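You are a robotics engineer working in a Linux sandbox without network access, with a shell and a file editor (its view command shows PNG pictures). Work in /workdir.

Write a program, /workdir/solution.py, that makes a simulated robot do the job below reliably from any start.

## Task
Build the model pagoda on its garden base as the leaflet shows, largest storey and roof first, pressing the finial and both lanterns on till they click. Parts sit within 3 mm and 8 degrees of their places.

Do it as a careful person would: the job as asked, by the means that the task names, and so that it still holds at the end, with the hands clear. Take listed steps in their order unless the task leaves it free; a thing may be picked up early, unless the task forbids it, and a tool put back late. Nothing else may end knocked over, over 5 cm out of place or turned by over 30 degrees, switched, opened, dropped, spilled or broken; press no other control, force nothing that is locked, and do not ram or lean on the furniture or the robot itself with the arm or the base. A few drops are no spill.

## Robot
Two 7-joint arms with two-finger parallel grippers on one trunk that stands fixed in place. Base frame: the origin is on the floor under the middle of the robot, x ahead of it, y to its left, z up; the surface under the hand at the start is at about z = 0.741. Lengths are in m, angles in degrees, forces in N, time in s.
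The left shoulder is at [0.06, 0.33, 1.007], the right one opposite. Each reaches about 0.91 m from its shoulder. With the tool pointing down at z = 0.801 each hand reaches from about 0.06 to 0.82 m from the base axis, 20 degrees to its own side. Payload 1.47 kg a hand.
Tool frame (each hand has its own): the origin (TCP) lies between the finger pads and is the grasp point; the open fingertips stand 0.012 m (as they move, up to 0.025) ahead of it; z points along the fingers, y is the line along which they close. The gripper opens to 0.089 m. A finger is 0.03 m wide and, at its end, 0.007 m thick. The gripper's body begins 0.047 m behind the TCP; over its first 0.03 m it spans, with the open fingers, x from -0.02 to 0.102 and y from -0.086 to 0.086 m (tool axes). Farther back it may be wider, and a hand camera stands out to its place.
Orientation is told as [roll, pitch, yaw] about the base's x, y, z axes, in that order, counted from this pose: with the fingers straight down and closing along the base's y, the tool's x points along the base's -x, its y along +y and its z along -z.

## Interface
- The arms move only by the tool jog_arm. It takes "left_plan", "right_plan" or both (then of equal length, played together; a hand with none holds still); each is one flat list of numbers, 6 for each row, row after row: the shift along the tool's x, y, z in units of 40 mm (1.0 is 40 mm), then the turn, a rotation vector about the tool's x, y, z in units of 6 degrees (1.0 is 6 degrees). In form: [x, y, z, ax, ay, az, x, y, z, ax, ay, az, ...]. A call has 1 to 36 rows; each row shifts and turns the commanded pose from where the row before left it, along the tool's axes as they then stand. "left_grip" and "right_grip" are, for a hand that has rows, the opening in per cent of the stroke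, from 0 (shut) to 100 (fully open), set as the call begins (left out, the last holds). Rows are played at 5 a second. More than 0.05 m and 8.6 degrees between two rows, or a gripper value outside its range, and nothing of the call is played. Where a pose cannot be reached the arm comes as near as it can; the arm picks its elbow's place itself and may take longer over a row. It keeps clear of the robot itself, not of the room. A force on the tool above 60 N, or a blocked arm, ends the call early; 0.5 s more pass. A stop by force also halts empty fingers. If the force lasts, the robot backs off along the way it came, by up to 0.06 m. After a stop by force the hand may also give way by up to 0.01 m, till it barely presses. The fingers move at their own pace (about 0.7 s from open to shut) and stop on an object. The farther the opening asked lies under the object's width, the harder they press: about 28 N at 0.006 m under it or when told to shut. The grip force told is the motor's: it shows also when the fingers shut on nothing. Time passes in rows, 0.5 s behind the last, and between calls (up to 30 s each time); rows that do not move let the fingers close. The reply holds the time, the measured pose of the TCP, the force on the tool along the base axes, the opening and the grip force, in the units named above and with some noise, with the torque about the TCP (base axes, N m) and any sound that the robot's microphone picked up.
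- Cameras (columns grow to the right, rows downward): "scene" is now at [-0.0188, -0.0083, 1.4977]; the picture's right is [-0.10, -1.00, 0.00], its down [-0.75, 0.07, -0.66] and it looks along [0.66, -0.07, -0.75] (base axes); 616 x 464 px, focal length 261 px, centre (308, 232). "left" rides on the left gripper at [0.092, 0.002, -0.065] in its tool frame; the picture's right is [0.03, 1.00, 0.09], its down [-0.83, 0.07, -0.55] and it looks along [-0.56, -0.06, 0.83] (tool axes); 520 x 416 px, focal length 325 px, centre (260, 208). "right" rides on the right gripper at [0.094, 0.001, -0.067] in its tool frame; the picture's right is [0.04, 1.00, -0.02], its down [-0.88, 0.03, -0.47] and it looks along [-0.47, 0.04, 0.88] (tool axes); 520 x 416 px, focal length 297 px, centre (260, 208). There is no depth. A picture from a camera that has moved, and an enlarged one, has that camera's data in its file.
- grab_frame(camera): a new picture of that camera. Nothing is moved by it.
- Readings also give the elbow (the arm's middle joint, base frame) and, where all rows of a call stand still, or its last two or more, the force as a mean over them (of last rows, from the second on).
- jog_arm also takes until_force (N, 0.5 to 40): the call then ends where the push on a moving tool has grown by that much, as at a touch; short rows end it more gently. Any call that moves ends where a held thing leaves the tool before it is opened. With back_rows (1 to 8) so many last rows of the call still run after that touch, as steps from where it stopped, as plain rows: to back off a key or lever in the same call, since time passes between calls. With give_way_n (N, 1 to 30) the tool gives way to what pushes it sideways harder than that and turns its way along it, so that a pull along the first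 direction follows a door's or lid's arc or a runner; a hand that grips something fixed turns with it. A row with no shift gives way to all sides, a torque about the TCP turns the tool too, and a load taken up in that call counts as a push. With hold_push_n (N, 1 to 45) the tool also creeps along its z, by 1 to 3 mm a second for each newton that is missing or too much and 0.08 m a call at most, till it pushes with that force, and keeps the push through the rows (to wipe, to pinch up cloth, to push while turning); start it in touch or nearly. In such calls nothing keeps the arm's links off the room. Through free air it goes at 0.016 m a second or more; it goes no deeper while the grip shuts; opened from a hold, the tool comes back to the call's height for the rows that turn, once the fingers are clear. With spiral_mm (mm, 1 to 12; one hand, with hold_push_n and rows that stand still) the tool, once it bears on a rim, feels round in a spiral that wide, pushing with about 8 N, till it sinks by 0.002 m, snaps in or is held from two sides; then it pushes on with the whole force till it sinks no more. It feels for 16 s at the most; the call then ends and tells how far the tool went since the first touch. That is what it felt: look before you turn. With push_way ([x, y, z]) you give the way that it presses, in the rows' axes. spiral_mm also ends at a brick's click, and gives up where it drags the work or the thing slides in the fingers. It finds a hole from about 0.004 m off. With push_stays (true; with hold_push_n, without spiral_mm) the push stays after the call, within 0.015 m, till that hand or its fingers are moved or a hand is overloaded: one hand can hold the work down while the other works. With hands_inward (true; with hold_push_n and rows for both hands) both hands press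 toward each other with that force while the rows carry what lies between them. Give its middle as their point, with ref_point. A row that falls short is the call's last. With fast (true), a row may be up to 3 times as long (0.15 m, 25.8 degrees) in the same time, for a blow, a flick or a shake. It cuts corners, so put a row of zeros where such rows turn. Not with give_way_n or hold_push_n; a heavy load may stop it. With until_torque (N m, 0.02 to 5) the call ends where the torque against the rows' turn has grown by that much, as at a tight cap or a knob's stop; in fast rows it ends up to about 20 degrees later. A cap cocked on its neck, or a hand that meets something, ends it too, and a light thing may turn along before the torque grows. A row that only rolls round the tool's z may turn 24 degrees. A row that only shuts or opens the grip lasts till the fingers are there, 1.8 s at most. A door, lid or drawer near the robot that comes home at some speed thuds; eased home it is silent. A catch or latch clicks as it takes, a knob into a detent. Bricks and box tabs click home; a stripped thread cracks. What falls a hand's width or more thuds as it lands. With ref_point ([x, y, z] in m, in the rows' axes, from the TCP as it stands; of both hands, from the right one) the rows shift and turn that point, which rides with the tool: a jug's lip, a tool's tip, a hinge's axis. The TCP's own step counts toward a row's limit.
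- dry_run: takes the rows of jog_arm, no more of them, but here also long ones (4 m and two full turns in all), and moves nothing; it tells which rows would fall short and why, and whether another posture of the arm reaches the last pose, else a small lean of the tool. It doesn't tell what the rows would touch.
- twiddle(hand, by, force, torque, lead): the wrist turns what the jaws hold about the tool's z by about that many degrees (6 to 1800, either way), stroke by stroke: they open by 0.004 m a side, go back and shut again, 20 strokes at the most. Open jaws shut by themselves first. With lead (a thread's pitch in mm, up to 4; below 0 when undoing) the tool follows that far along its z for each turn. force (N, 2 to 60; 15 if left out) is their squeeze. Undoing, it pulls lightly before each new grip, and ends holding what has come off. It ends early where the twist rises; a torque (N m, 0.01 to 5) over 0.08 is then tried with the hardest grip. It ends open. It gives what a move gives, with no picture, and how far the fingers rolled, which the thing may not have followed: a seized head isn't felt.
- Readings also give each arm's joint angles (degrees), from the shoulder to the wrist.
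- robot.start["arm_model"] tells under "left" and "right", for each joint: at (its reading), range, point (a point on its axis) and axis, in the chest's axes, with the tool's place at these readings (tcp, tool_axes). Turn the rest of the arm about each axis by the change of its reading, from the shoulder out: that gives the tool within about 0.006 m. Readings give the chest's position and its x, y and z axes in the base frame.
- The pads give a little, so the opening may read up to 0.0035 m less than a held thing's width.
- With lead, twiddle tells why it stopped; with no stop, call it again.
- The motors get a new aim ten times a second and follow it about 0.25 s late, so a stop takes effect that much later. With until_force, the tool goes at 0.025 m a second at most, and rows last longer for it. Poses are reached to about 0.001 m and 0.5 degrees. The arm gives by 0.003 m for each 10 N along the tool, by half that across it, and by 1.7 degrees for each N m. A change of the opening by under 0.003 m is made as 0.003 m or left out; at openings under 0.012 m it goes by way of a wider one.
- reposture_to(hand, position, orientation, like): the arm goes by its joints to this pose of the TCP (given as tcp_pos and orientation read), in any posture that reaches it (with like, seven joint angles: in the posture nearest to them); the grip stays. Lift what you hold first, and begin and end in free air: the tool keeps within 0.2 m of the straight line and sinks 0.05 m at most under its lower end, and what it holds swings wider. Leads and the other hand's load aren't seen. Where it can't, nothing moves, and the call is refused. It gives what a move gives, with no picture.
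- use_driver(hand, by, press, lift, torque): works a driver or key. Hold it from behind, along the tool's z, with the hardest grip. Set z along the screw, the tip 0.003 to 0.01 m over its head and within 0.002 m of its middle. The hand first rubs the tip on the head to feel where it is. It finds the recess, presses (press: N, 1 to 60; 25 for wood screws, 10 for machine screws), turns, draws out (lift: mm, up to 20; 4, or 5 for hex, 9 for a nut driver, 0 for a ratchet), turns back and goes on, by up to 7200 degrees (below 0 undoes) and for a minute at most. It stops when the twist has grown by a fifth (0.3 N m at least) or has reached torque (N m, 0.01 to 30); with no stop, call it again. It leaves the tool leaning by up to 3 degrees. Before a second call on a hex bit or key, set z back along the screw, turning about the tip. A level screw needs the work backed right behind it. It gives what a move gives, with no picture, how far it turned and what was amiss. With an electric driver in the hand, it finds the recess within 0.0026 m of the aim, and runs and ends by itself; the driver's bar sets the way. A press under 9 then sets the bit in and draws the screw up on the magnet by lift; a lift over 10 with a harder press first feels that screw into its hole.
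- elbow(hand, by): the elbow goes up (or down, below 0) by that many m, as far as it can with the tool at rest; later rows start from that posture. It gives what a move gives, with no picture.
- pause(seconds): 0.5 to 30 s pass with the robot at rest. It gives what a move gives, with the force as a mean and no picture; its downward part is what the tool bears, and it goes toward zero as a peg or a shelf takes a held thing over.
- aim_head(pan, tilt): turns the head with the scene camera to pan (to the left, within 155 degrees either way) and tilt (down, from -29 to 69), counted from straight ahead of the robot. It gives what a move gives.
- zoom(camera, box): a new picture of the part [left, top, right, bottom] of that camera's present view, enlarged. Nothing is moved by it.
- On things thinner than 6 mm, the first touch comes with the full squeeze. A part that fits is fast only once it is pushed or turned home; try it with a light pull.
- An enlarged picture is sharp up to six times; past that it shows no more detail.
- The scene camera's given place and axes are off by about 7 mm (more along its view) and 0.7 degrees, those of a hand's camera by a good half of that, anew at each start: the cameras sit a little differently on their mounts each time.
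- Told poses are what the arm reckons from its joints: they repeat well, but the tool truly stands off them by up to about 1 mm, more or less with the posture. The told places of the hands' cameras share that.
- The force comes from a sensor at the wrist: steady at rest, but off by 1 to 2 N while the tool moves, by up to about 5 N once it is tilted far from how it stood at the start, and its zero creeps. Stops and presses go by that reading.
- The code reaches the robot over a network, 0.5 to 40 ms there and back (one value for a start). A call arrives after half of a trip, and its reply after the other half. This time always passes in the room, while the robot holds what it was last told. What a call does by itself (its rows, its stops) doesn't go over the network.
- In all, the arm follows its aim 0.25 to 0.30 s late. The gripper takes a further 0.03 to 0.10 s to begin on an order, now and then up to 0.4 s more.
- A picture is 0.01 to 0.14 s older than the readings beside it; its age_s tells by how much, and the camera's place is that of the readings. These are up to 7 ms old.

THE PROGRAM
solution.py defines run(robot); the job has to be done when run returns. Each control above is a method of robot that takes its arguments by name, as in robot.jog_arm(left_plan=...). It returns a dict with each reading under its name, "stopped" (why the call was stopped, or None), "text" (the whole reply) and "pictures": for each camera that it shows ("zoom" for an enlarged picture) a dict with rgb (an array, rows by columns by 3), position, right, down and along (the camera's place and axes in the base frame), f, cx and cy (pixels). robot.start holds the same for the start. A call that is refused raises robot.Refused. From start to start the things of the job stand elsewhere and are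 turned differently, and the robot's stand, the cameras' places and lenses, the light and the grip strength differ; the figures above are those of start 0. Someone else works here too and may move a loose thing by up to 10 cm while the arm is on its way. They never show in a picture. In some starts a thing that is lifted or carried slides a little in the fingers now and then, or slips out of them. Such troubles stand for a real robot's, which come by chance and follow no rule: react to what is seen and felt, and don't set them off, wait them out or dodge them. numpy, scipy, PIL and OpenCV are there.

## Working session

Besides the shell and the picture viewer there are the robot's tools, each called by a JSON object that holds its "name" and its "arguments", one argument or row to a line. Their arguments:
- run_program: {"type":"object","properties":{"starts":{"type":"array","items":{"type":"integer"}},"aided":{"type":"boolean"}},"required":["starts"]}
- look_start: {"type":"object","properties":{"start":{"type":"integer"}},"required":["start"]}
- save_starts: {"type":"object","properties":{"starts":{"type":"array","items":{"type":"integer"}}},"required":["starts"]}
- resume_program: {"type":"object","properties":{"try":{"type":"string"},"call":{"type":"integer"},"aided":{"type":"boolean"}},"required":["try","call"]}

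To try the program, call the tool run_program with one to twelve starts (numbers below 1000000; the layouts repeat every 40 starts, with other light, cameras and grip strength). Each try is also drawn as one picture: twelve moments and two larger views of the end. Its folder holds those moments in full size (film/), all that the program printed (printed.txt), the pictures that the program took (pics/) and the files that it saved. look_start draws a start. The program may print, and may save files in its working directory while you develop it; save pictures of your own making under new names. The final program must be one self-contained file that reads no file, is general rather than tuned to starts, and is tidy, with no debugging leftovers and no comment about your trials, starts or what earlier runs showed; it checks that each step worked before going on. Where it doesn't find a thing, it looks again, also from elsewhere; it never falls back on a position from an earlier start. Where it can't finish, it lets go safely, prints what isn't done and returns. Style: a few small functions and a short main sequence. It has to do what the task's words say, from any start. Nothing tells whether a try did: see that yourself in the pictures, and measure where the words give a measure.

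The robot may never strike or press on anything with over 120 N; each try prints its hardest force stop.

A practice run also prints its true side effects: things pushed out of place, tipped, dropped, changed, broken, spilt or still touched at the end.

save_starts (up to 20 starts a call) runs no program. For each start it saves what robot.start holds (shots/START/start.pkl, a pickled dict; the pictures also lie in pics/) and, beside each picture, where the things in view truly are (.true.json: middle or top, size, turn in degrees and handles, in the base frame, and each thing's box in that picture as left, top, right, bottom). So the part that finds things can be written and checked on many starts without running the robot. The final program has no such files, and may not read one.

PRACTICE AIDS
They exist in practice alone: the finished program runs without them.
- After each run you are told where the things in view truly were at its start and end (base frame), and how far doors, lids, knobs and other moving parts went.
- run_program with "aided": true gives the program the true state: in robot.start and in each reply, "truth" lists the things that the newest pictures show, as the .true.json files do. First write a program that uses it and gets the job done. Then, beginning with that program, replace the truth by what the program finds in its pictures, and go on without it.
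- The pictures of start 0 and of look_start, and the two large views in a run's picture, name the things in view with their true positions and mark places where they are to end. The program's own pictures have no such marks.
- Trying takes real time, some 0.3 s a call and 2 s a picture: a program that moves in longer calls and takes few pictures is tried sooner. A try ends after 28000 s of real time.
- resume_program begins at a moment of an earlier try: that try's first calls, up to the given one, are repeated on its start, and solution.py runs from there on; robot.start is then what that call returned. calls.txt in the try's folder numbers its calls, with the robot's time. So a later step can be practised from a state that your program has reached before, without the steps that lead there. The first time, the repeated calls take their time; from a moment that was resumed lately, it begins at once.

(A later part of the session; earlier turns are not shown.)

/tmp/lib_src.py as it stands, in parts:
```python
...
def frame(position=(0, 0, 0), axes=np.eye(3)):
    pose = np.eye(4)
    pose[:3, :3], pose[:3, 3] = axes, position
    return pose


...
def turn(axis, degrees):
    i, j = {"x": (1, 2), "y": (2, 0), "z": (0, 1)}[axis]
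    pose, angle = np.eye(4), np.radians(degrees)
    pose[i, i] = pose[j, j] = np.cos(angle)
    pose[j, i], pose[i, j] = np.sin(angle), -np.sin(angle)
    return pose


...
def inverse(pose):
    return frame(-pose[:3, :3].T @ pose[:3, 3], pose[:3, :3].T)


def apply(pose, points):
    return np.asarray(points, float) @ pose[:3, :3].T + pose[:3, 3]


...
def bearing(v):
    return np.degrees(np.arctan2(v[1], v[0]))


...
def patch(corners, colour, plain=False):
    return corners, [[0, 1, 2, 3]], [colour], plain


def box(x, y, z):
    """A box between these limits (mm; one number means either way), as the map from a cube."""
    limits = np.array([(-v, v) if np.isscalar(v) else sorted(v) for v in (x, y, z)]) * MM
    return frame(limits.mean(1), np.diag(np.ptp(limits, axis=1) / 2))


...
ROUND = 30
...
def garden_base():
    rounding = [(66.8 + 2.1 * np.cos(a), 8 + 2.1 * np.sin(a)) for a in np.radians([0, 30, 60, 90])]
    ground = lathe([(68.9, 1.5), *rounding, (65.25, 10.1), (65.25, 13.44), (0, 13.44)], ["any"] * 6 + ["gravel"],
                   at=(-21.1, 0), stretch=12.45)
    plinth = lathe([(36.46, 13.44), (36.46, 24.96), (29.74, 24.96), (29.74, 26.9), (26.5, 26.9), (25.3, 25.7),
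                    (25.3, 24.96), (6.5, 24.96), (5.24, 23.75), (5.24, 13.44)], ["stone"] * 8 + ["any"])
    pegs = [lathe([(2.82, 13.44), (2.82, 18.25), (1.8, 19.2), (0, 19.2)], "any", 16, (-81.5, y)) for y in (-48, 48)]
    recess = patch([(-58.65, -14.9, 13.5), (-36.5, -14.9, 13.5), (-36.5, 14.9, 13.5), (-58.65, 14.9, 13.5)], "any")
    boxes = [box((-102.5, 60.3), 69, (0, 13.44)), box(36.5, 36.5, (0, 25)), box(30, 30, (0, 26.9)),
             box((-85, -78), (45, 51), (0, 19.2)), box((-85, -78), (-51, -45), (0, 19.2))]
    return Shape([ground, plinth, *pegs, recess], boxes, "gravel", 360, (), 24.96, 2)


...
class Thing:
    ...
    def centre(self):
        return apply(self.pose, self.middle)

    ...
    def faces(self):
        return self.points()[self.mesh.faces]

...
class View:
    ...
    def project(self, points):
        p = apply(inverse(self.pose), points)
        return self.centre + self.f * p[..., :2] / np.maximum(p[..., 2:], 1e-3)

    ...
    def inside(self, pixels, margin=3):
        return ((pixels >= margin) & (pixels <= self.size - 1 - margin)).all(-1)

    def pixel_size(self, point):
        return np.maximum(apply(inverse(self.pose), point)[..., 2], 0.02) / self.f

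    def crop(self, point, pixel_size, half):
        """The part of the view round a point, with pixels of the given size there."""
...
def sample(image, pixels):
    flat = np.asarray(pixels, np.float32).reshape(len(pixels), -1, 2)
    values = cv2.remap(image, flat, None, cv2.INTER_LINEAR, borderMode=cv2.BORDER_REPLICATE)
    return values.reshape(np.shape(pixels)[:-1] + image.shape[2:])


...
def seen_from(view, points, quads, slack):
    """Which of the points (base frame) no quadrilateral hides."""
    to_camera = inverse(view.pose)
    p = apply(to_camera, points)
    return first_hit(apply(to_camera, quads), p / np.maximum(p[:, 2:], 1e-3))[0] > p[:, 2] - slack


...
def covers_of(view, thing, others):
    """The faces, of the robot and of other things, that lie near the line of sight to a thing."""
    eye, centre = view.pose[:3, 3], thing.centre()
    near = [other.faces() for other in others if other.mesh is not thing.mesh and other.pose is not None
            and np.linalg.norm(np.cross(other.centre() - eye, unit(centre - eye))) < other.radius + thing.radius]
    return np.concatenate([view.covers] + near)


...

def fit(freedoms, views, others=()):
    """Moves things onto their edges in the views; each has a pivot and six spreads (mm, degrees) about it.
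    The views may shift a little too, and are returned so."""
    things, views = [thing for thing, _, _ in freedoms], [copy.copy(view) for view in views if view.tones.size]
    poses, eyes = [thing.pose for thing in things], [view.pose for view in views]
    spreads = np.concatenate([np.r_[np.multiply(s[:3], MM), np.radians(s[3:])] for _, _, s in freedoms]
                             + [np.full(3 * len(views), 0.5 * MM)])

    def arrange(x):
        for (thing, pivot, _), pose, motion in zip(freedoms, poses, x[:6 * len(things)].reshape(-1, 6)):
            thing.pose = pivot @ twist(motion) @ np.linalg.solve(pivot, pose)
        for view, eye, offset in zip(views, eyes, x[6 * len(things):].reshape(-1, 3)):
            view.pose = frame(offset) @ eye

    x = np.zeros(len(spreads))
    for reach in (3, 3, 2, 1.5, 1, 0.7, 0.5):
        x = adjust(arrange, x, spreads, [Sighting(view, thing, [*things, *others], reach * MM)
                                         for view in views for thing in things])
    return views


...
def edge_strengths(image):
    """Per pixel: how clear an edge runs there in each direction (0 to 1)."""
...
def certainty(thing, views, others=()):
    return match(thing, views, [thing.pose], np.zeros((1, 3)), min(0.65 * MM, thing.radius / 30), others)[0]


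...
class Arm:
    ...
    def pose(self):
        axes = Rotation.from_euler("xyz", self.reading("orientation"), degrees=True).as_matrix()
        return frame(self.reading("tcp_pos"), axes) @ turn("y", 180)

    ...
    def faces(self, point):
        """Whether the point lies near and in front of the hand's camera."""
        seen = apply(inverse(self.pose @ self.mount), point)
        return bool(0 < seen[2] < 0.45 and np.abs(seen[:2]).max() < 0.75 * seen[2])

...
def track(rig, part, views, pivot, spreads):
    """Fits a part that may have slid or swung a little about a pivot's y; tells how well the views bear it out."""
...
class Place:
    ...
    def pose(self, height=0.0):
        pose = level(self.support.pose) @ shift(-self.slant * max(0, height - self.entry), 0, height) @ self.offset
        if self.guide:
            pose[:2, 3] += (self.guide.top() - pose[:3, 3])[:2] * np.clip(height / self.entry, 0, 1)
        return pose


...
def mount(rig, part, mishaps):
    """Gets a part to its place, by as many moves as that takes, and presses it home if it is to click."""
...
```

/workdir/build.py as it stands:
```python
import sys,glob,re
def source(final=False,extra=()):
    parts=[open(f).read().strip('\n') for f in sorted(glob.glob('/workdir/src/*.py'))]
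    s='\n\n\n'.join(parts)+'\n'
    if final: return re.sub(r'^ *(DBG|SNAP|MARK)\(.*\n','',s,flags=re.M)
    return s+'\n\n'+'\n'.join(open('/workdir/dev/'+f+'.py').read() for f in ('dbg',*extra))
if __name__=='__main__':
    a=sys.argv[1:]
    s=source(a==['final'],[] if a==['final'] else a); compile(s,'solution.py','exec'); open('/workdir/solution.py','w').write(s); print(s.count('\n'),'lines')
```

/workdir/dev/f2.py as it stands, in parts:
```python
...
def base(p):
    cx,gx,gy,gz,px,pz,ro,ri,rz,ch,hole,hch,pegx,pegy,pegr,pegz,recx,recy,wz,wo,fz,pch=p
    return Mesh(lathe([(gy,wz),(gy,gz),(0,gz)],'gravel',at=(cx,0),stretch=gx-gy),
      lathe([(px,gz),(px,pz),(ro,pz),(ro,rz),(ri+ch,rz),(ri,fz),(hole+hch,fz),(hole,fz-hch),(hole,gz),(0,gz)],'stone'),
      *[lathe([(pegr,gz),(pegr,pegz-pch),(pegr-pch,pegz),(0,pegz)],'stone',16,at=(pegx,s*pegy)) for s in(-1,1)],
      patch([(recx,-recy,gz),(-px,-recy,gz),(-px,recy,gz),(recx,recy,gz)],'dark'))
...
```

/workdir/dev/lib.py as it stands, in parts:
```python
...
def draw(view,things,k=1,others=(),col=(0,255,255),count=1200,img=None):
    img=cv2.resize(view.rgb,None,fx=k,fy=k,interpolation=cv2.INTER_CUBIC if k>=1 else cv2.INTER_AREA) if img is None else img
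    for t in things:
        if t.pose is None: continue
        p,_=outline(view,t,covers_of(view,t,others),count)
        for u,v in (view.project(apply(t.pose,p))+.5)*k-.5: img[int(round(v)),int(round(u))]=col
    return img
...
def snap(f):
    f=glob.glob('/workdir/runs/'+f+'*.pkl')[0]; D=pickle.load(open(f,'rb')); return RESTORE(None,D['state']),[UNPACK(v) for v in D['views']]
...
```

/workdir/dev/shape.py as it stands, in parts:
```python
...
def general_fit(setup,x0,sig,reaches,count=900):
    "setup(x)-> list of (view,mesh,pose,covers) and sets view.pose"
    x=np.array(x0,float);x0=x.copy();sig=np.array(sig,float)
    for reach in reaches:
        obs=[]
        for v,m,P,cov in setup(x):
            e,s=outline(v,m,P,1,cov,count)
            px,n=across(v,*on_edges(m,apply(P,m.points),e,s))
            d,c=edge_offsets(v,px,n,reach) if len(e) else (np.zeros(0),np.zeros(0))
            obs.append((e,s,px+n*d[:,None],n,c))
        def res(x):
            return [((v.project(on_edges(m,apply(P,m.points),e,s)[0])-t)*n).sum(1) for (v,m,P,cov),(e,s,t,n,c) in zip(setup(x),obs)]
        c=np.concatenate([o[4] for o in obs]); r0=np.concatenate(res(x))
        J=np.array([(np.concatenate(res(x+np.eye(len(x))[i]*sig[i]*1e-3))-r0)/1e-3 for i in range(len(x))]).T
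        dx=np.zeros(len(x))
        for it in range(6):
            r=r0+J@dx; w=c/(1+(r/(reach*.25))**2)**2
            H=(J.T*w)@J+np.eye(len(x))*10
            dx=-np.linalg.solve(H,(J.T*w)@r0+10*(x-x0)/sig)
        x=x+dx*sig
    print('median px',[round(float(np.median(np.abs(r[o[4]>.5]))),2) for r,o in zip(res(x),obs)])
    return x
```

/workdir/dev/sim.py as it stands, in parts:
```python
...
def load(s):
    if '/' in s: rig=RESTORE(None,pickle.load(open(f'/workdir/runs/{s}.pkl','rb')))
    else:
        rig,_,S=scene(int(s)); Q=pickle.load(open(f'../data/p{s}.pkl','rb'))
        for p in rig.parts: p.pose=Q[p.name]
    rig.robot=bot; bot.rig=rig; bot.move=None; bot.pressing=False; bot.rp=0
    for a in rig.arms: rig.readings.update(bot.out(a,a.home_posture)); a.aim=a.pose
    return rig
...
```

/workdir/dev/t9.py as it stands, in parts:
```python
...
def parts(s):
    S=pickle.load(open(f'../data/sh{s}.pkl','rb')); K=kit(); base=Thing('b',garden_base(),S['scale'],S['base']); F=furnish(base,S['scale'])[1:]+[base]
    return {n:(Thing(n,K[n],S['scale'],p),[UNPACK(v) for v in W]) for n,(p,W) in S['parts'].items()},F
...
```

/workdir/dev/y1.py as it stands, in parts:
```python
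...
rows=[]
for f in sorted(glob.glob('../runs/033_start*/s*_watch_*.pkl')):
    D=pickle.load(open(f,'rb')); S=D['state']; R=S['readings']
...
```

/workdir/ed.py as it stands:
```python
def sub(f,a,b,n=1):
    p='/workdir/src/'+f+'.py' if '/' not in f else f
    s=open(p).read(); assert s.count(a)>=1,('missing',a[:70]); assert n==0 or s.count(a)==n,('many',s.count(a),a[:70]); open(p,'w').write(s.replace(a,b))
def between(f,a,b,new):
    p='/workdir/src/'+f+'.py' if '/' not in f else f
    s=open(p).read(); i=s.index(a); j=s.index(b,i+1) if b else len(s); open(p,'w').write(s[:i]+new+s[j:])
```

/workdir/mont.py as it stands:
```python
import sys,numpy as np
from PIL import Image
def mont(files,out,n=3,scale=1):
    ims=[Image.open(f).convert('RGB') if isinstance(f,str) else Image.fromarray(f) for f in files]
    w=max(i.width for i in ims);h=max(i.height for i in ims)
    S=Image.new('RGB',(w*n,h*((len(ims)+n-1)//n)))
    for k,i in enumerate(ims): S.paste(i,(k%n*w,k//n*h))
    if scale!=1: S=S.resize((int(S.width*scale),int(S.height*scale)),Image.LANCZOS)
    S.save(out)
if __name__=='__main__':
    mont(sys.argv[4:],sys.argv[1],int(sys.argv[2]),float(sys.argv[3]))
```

```bash
cd /workdir/dev && cat > y2.py <<'E'
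from lib import *
import lib,os
def nominal(rig,v):
    cams=[a.pose@a.mount@a.camera.correction for a in rig.arms]
    return min(cams,key=lambda c:np.linalg.norm(c[:3,3]-v.pose[:3,3]))
tot=[]
for d in sorted(glob.glob('../runs/033_start*')):
    fs=sorted(glob.glob(d+'/s*_stair.pkl')); out=[]; hold=None
    for f in fs:
        if 'watch' not in f:
            if len(out)>1: tot.append(np.abs(np.diff(out,axis=0)).max(0)); print(d[-2:],len(out),tot[-1].round(1),np.mean(sc,0).round(2))
            out=[]; sc=[]; hold=None; continue
        rig,V=snap(f[8:-4]); part=rig.parts[2]
        arm=min(rig.arms,key=lambda a:np.linalg.norm(a.pose[:3,3]-part.centre()))
        if np.linalg.norm(arm.pose[:3,3]-part.centre())>0.04: continue
        for v in V: v.pose=nominal(rig,v)
        if hold is not None: part.pose=arm.pose@hold
        sp=(2, 0.5, 2, 1.5, 4, 1.5)
        track(rig,part,V,arm.pose,sp)
        W=fit([(rig.base,rig.base.pose,(0.001,)*6),(part,arm.pose,sp)],V,rig.things,**eval(os.environ.get('K','{}')))
        hold=inverse(arm.pose)@part.pose
        out.append(np.r_[apply(hold,part.middle)*1000,(inverse(V[-1].pose)@W[-1].pose)[:2,3]*1000]); sc.append([certainty(rig.base,W,rig.things),certainty(part,W,rig.things)])
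    if len(out)>1: tot.append(np.abs(np.diff(out,axis=0)).max(0)); print(d[-2:],len(out),tot[-1].round(1),np.mean(sc,0).round(2))
print(np.mean(tot,0))
E
export OMP_NUM_THREADS=1; python3 y2.py > /tmp/a.txt &
sleep 5; cd /workdir; PYTHONPATH=. python3 - <<'E'
from ed import *
sub('b_shapes','''    recess = patch([(-58.65, -14.9, 13.5), (-36.5, -14.9, 13.5), (-36.5, 14.9, 13.5), (-58.65, 14.9, 13.5)], "any")
''','''    recess = [patch([(x, -14.9, z), (-35, -14.9, z), (-35, 14.9, z), (x, 14.9, z)], "any", plain)
              for x, z, plain in ((-58.65, 13.5, False), (-38, 14.2, True))]
''')
sub('b_shapes','*pegs, recess]','*pegs, *recess]')
sub('c_vision','def fit(freedoms, views, others=()):','def fit(freedoms, views, others=(), reaches=(3, 3, 2, 1.5, 1, 0.7, 0.5)):')
sub('c_vision','for reach in (3, 3, 2, 1.5, 1, 0.7, 0.5):','for reach in reaches:')
E
cd dev; python3 y2.py > /tmp/b.txt; wait;  K='dict(reaches=(1.5,1.5,1,1,0.7,0.5))' python3 y2.py > /tmp/c.txt; paste /tmp/a.txt /tmp/b.txt /tmp/c.txt | tr -s ' '
```

```text
15 2 [0.1 0.7 0. 0.8 0.1] [0.38 0.41]	15 2 [0.1 0.7 0. 0.8 0.1] [0.4 0.4]	15 2 [0.1 0.7 0. 0.8 0.1] [0.41 0.4 ]
16 2 [0.8 0.1 0.8 0.7 1.3] [0.34 0.38]	16 2 [0.8 0. 0.8 0.5 1.3] [0.39 0.39]	16 2 [1. 1. 1.1 0.7 0. ] [0.39 0.38]
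17 3 [0.7 0.8 1. 1. 1.4] [0.38 0.39]	17 3 [0.7 0.8 0.9 1. 1.3] [0.38 0.39]	17 3 [0.7 0. 0.9 0.2 1.3] [0.39 0.4 ]
19 4 [0.8 0.8 1.3 0.2 0.4] [0.31 0.37]	19 4 [0.6 0.8 0.8 0.2 0.4] [0.38 0.37]	19 4 [0.7 0.8 1.1 0.2 0.4] [0.38 0.38]
19 6 [0.5 1.4 0.7 0.6 0.3] [0.28 0.38]	19 6 [1.1 0.7 1. 0.7 0.4] [0.35 0.38]	19 6 [0.8 0.7 1.1 0.2 0.3] [0.38 0.38]
19 2 [0.6 0.6 1.1 0.4 1. ] [0.38 0.36]	19 2 [0.6 0.6 1.1 0.4 1. ] [0.42 0.36]	19 2 [0.6 0.7 1. 0.4 1. ] [0.43 0.36]
20 2 [0.2 0.1 0. 0.3 0.3] [0.4 0.36]	20 2 [0.1 0. 0.1 0.2 0.3] [0.4 0.36]	20 2 [0. 0.3 0.2 0.6 0.3] [0.39 0.36]
21 5 [0.3 0.8 1.2 0.6 1.1] [0.38 0.4 ]	21 5 [0.4 0.8 1.2 0.6 1.1] [0.37 0.4 ]	21 5 [0.5 0.7 0.9 0.6 0.3] [0.36 0.4 ]
22 5 [0.7 0.7 1.2 1. 1.4] [0.43 0.43]	22 5 [0.8 0.3 1.3 0.3 1.4] [0.43 0.44]	22 5 [0.7 0.6 1.2 1. 1.2] [0.43 0.42]
24 2 [0.7 0.3 0.9 0.4 1.3] [0.44 0.45]	24 2 [0.6 0.3 0.9 0.5 1.3] [0.45 0.45]	24 2 [0. 0.4 0. 0.5 0. ] [0.46 0.44]
25 6 [1.1 1. 0.7 1. 1.5] [0.36 0.37]	25 6 [1.1 1. 0.9 1. 1.4] [0.37 0.37]	25 6 [1.1 0.9 0.8 0.6 1.5] [0.36 0.36]
26 4 [1.1 1. 0.7 0.3 0.2] [0.29 0.4 ]	26 4 [1.1 0.9 0.7 0.4 0.2] [0.38 0.39]	26 4 [0.9 0.5 0.5 0.5 0.3] [0.39 0.39]
27 2 [1. 0.2 1. 0.1 0.4] [0.41 0.4 ]	27 2 [0. 0. 1.3 0. 0.8] [0.4 0.4]	27 2 [0.8 0.6 0.2 0.7 0.8] [0.41 0.4 ]
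[0.654 0.649 0.816 0.572 0.815]	[0.61 0.533 0.849 0.52 0.86 ]	[0.606 0.607 0.698 0.527 0.577]
```

```bash
cd /workdir/dev && cat > y3.py <<'E'
from lib import *
ims=[]
for f in sys.argv[1:]:
    f,k=f.split(':'); rig,V=snap(f); v=V[int(k)]; p=rig.parts[2]
    v=v.crop(p.centre(),0.075e-3,310); g=np.percentile(v.rgb,98); v.rgb=np.uint8(np.clip((v.rgb/g)**0.8*240,0,255))
    ims.append(draw(v,[rig.base,p],1,rig.things,count=120,col=(255,0,0)))
mont(ims,'../pics/m.png',2,1)
E
ls ../runs/033_start22 ../runs/033_start25 | grep stair.pkl | tr '\n' ' '; python3 y3.py 033_start22/s016:0 033_start22/s016:1 033_start22/s019:1 033_start22/s019:0
```

```text
s017_inspect_stair.pkl s018_hover_stair.pkl s019_watch_stair.pkl s020_watch_stair.pkl s021_watch_stair.pkl s022_watch_stair.pkl s023_watch_stair.pkl s024_watch_stair.pkl s075_presence_stair.pkl s109_presence_stair.pkl s116_presence_stair.pkl s131_presence_stair.pkl s025_inspect_stair.pkl s026_hover_stair.pkl s027_watch_stair.pkl s028_watch_stair.pkl s029_watch_stair.pkl s030_watch_stair.pkl s031_watch_stair.pkl s032_watch_stair.pkl s033_watch_stair.pkl s042_presence_stair.pkl s048_presence_stair.pkl s054_presence_stair.pkl s060_presence_stair.pkl s066_presence_stair.pkl Traceback (most recent call last):
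  File "/workdir/dev/y3.py", line 4, in <module>
    f,k=f.split(':'); rig,V=snap(f); v=V[int(k)]; p=rig.parts[2]
                                       ~^^^^^^^^
IndexError: list index out of range
```

View /workdir/pics/m.png

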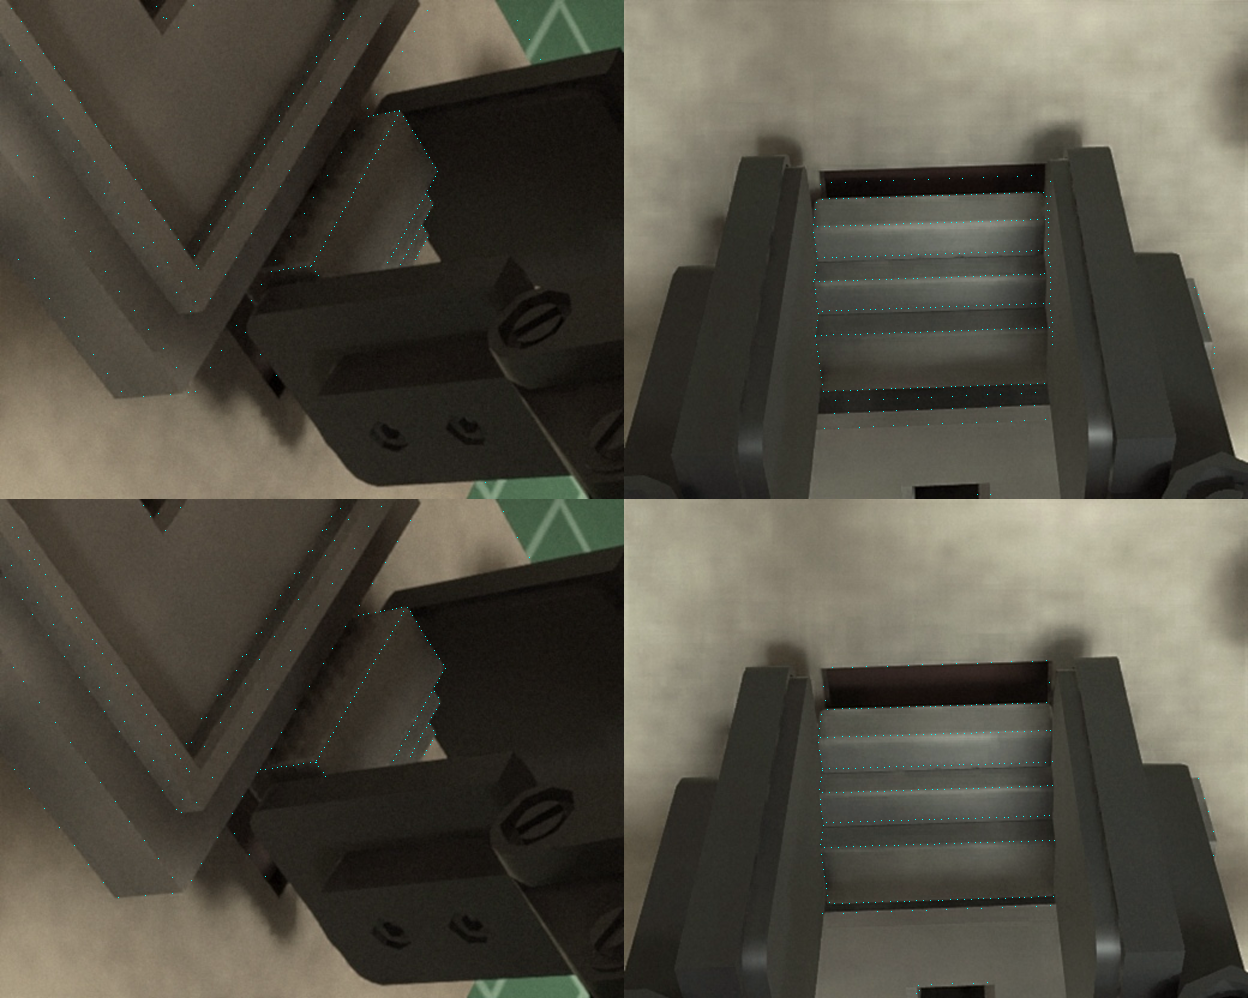

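```bash
cd /workdir/dev && python3 y3.py 033_start22/s017:1 033_start22/s020:1 033_start22/s019:1 033_start22/s019:0
```

```text
(no output)
```

View /workdir/pics/m.png

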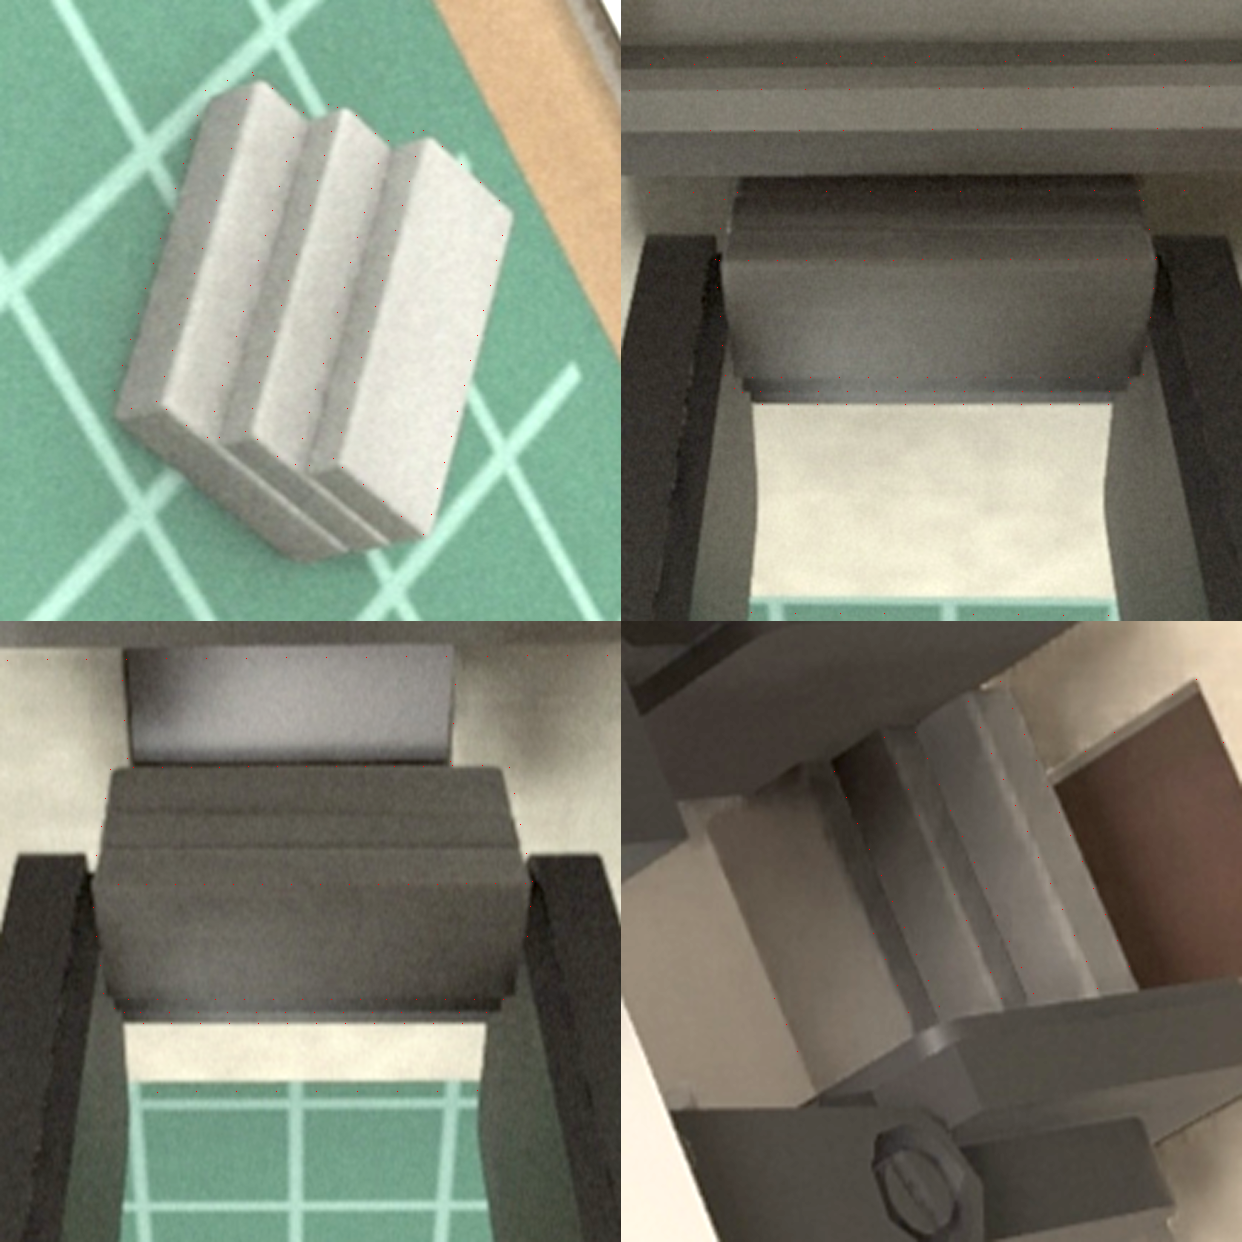

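```bash
cd /workdir/dev && cat > y4.py <<'E'
from lib import *
def nominal(rig,v):
    cams=[a.pose@a.mount@a.camera.correction for a in rig.arms]
    return min(cams,key=lambda c:np.linalg.norm(c[:3,3]-v.pose[:3,3]))
C=[]
for f in sorted(glob.glob('../runs/033_start*/s0[0-4]*_watch_*.pkl')):
    if not any(w in f for w in ('stair','lantern','storey1')): continue
    D=pickle.load(open(f,'rb')); S=D['state']
    if 2 in S['built']: continue
    rig,V=snap(f[8:-4]); b=rig.base
    P=apply(b.pose,np.array([(x,y,13.6) for x in (-59,-48,-39) for y in (-15,0,15)])*b.mm)
    for v in V:
        ok=v.inside(v.project(P))&seen_from(v,P,np.concatenate([v.covers,rig.parts[2].faces(),b.faces()]),1e-3)
        if ok.sum()>=7: C.append((ok.sum()-v.pixel_size(P[4])*1e4,f,v,b))
C.sort(key=lambda c:-c[0]); ims=[]; used=set()
for s,f,v,b in C:
    if f[:20] in used or len(ims)>5: continue
    used.add(f[:20]); st=0.08
    g=np.stack(np.meshgrid(np.arange(-33,-62,-st),np.arange(18,-18,-st),[13.44],indexing='ij'),-1)[:,:,0]
    im=sample(v.rgb,v.project(apply(b.pose,g*b.mm))); im=np.uint8(np.clip((im/np.percentile(im,98))**0.7*240,0,255))
    for x in (-58.65,-36.46): im[int((-33-x)/st),::8]=(255,0,0)
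    for y in (14.9,-14.9): im[::8,int((18-y)/st)]=(255,0,0)
    ims.append(im); print(f[8:],(apply(inverse(b.pose),v.pose[:3,3])*1000).round())
mont(ims,'../pics/m.png',3,1)
E
python3 y4.py
```

```text
033_start19/s026_watch_stair.pkl [-151.    2.  133.]
033_start27/s006_watch_leftlantern.pkl [-138.  422.  195.]
033_start17/s017_watch_stair.pkl [-332.    5.  311.]
033_start21/s013_watch_leftlantern.pkl [-166.  420.  184.]
033_start26/s010_watch_leftlantern.pkl [-296.   73.  130.]
033_start22/s008_watch_leftlantern.pkl [-115.  419.  218.]
```

View /workdir/pics/m.png

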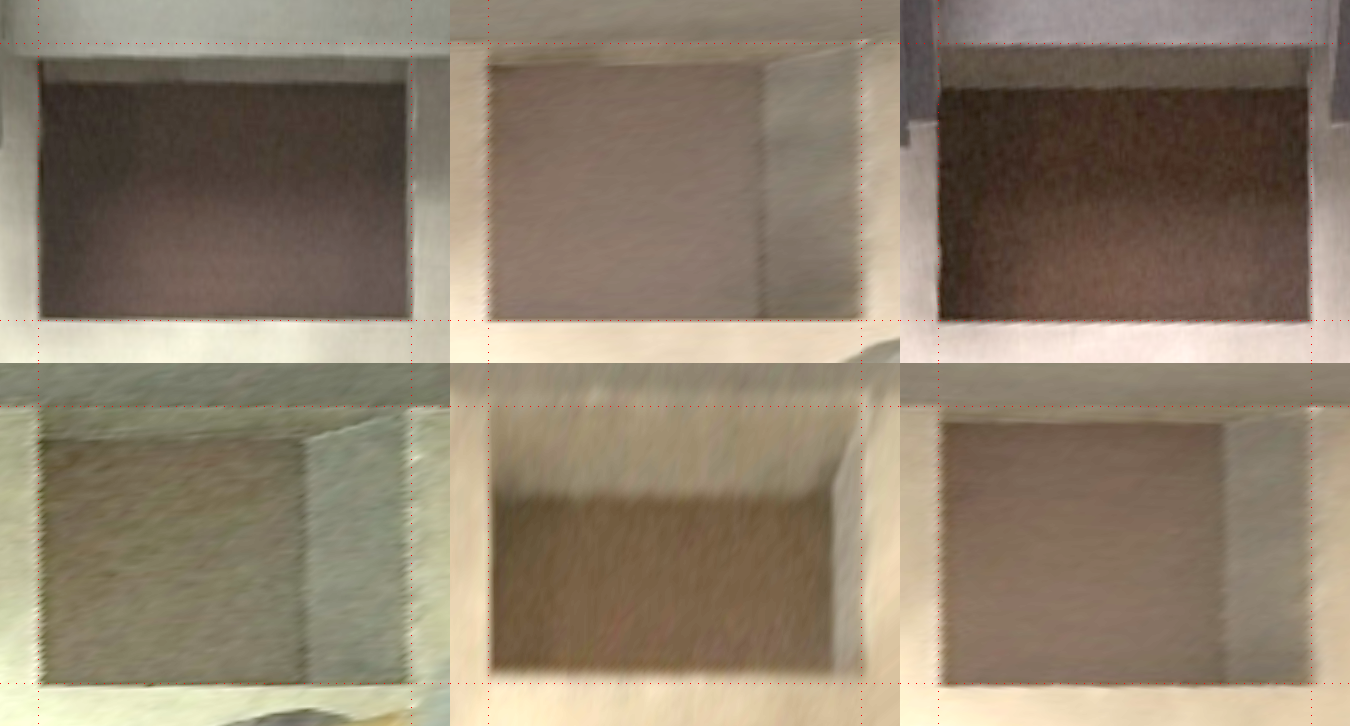

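```bash
cd /workdir/dev && cat > y5.py <<'E'
from lib import *
def nominal(rig,v):
    cams=[a.pose@a.mount@a.camera.correction for a in rig.arms]
    return min(cams,key=lambda c:np.linalg.norm(c[:3,3]-v.pose[:3,3]))
ims=[]
for f in sys.argv[1:]:
    rig,V=snap(f); b=rig.base; out=[]
    for v in V:
        n=nominal(rig,v); j=(inverse(n)@v.pose)[:3,3]*1000; v.pose=n
        W=fit([(b,b.pose,(0.001,)*6)],[v],rig.things,(1.5,1.5,1,1,.7,.5))
        out+=[j.round(1),((inverse(n)@W[0].pose)[:3,3]*1000).round(1),round(certainty(b,W,rig.things),2),'|']
    print(f,*out)
    v=W[0]; v.rgb=np.uint8(np.clip((v.rgb/np.percentile(v.rgb,98))**0.7*240,0,255)); im=draw(v,[b],1.3,rig.things,count=900,col=(255,0,0)); ims.append(draw(v,[rig.parts[2]],1.3,rig.things,count=600,img=im))
mont(ims[:2],'../pics/m.png',2,1)
E
python3 y5.py 033_start22/s019 033_start22/s020 033_start22/s021 033_start22/s022 033_start22/s023
```

```text
033_start22/s019 [-0.2 -0.1  0.3] [ 0.  -0.2  0.1] 0.27 | [ 0.4 -1.5 -0.3] [ 0.2 -0.3 -0.6] 0.31 |
033_start22/s020 [-0.1  0.2  0.3] [ 0.1 -0.1  0.1] 0.25 | [ 0.4 -1.3  0.6] [ 0.5 -1.2 -0. ] 0.28 |
033_start22/s021 [-0.3 -0.1  0.2] [ 0.  -0.2  0.1] 0.24 | [ 0.8 -1.5 -0.1] [-0.3  0.  -0.4] 0.27 |
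033_start22/s022 [-0.3 -0.1  0.2] [ 0.1 -0.2  0.1] 0.24 | [ 0.8 -0.2 -0. ] [ 0.7 -0.   0.2] 0.27 |
033_start22/s023 [-0.3 -0.1  0.2] [ 0.  -0.1  0.1] 0.23 | [ 0.5 -1.6 -0.2] [ 0.3 -0.   1.3] 0.28 |
```

View /workdir/pics/m.png

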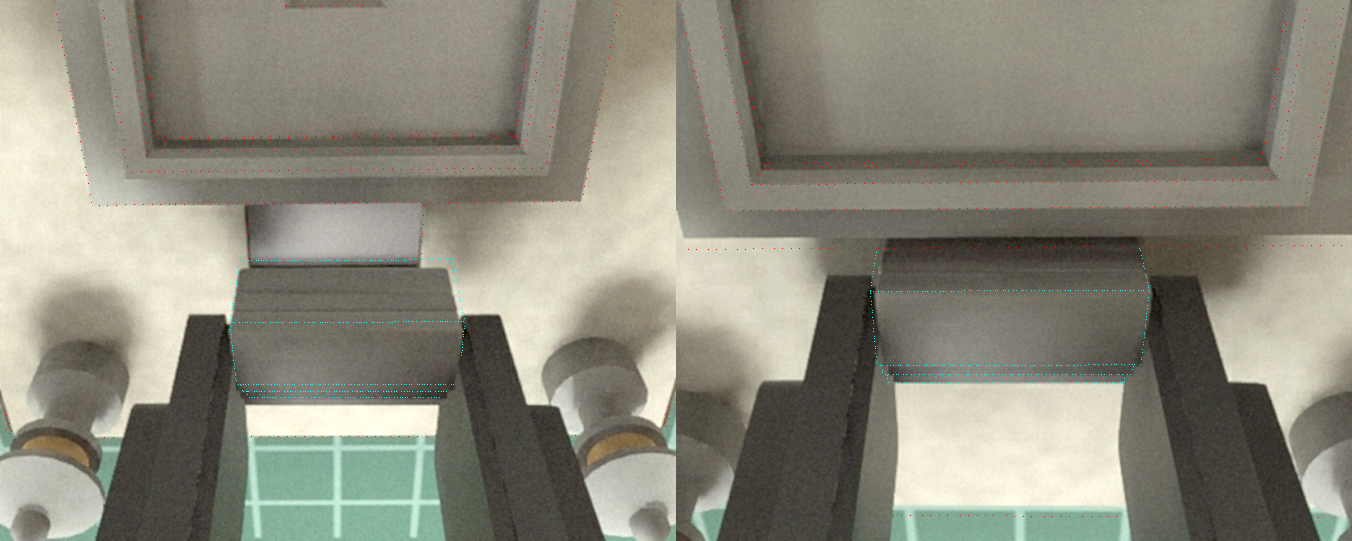

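```bash
cd /workdir/dev && cat > y6.py <<'E'
from lib import *
def nominal(rig,v):
    cams=[a.pose@a.mount@a.camera.correction for a in rig.arms]
    return min(cams,key=lambda c:np.linalg.norm(c[:3,3]-v.pose[:3,3]))
# edge evidence in the (radius,height) plane of the plinth
R,Z=np.meshgrid(np.arange(23,39,0.1),np.arange(30,11,-0.1)); tot=np.zeros(R.shape); n=0
fs=[f for f in sorted(glob.glob('../runs/033_start*/s0[0-6]*_watch_*.pkl')) if any(w in f for w in ('stair','storey1'))]
for f in fs:
    rig,V=snap(f[8:-4]); b=rig.base
    for v in V:
        v.pose=nominal(rig,v)
        if v.pixel_size(b.centre())>0.3e-3: continue
        v=fit([(b,b.pose,(0.001,)*6)],[v],rig.things,(1,1,.7,.5))[0]
        if certainty(b,[v],rig.things)<0.25: continue
        cov=np.concatenate([v.covers,rig.parts[2].faces(),rig.parts[3].faces()]); E=edge_strengths(v.tones)
        g=np.sqrt((cv2.Sobel(v.tones,-1,1,0,scale=1/8)**2+cv2.Sobel(v.tones,-1,0,1,scale=1/8)**2).sum(2)); g=g/(g+3); g=g-cv2.GaussianBlur(g,(0,0),4)
        for side in range(0,360,90):
            for t in range(-20,21,4):
                T=b.pose@turn('z',side); c=apply(T,np.array([[25,t,27],[30,t,27],[36,t,25]])*b.mm)
                if not (v.inside(v.project(c),25)&seen_from(v,c,cov,1e-3)).all(): continue
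                tot+=sample(g,v.project(apply(T,np.stack([R,0*R+t,Z],-1)*b.mm))); n+=1
tot/=n; print(n)
im=cv2.resize(np.uint8(np.clip(tot/tot.max(),0,1)*255),None,fx=4,fy=4); im=np.dstack([im]*3)
for r,z in [(36.46, 13.44), (36.46, 24.96), (29.74, 24.96), (29.74, 26.9), (26.5, 26.9), (25.3, 25.7),(25.3, 24.96)]: cv2.circle(im,(int((r-23)*40+2),int((30-z)*40+2)),4,(255,0,0),1)
mont([im],'../pics/m.png',1,1)
pk=(tot==cv2.dilate(tot,np.ones((7,7))))&(tot>0.35*tot.max())
print([(round(r,1),round(z,1),round(t,3)) for r,z,t in zip(R[pk].tolist(),Z[pk].tolist(),tot[pk].tolist())])
E
python3 y6.py
```

```text
1454
[(26.5, 28.9, 0.189), (29.8, 28.9, 0.193), (25.6, 28.0, 0.161), (30.5, 25.8, 0.075), (36.5, 25.0, 0.201), (29.6, 24.8, 0.113), (28.5, 23.7, 0.073), (35.9, 12.8, 0.077)]
```

View /workdir/pics/m.png

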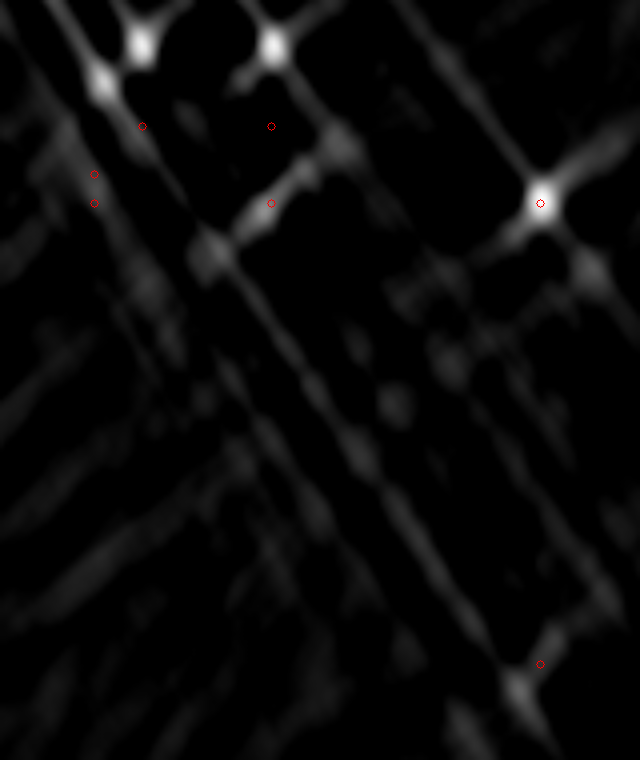

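```bash
cd /workdir; PYTHONPATH=. python3 - <<'E'
from ed import *
sub('b_shapes','''(29.74, 24.96), (29.74, 26.9), (26.5, 26.9), (25.3, 25.7),
                    (25.3, 24.96),''','''(29.76, 24.96), (29.76, 28.85), (26.5, 28.85), (25.45, 27.85),
                    (25.45, 24.96),''')
sub('b_shapes','box(30, 30, (0, 26.9))','box(30, 30, (0, 28.9))')
sub('b_shapes','(), 24.96, 2)','(), 24.96, 3.9)')
E
cd dev; cat > y7.py <<'E'
from lib import *
import lib
def grad(v):
    g=np.sqrt((cv2.Sobel(v.tones,-1,1,0,scale=1/8)**2+cv2.Sobel(v.tones,-1,0,1,scale=1/8)**2).sum(2)); g=g/(g+3); return g-cv2.GaussianBlur(g,(0,0),4)
names=sys.argv[2:]; acc={}
for f in sorted(glob.glob('../runs/033_start*/s*_inspect_*.pkl')+glob.glob('../runs/033_start*/s*_watch_*.pkl')):
    n=f[:-4].split('_')[-1]
    if n not in names: continue
    rig,V=snap(f[8:-4]); p=[p for p in rig.parts if p.name.replace(' ','')==n][0]
    if p.pose is None: continue
    if 'inspect' in f: V=fit([(p,frame(p.centre()),(1,1,1,1,1,1))],V,rig.things,(1,.7,.5))
    if certainty(p,V,rig.things)<0.35: continue
    P=p.mesh.points/p.mm; rnd=p.shape.period==ROUND; st=max(P[:,0].max()*1.0,P[:,2].max())/260
    R,Z=np.meshgrid(np.arange(0,P[:,0].max()+2,st),np.arange(P[:,2].max()+2,-2,-st)); a=acc.setdefault(n,[0*R,0*R+30,p,R,Z,st])
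    for v in V:
        g=grad(v); cov=covers_of(v,p,rig.things); e=bearing(apply(inverse(p.pose),v.pose[:3,3]))
        for side,t in ([(e+d,0) for d in (-90,90,-90,90,-70,70,-45,45,-20,20,0)] if rnd else itertools.product(range(0,360,90),(-.7,-.35,0,.35,.7))):
            T=p.pose@turn('z',side); Q=apply(T,np.stack([R,R*t,Z],-1)*p.mm); q=Q[::12,::12].reshape(-1,3)
            ok=(v.inside(v.project(q))&seen_from(v,q,cov,1e-3)&seen_from(v,q,p.faces(),3e-3)).reshape(R[::12,::12].shape)
            w=cv2.resize(np.float32(ok),R.shape[::-1]); a[0]+=w*sample(g,v.project(Q)); a[1]+=w
ims=[]
for n,(t,w,p,R,Z,st) in acc.items():
    t=t/w; im=cv2.resize(np.uint8(np.clip(t/t.max(),0,1)**.8*255),None,fx=1.6,fy=1.6); im=np.dstack([im]*3)
    P=np.array(p.shape.pieces[0][0]); r=np.hypot(P[:,0],P[:,1]) if p.shape.period==ROUND else np.abs(P[:,0])
    for r,z in zip(r,P[:,2]): cv2.circle(im,(int(r/st*1.6+.8),int((Z[0,0]-z)/st*1.6+.8)),3,(255,0,0),1)
    cv2.putText(im,'%s %.1fpx/mm'%(n,1.6/st),(2,12),0,.4,(255,255,0)); ims.append(im)
H=max(i.shape[0] for i in ims); cv2.imwrite(sys.argv[1],np.hstack([np.pad(i,((0,H-len(i)),(0,4),(0,0))) for i in ims])[...,::-1])
E
export OMP_NUM_THREADS=1; python3 y7.py /tmp/a.png roof2 roof5 storey3 & python3 y7.py /tmp/b.png spireblock ringedspire finial leftlantern storey1; wait; python3 -c "
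import cv2,numpy as np
I=[cv2.imread('/tmp/%s.png'%n) for n in 'ab']; W=max(i.shape[1] for i in I); cv2.imwrite('../pics/m.png',np.vstack([np.pad(i,((0,4),(0,W-i.shape[1]),(0,0))) for i in I]))"
```

```text
(no output)
```

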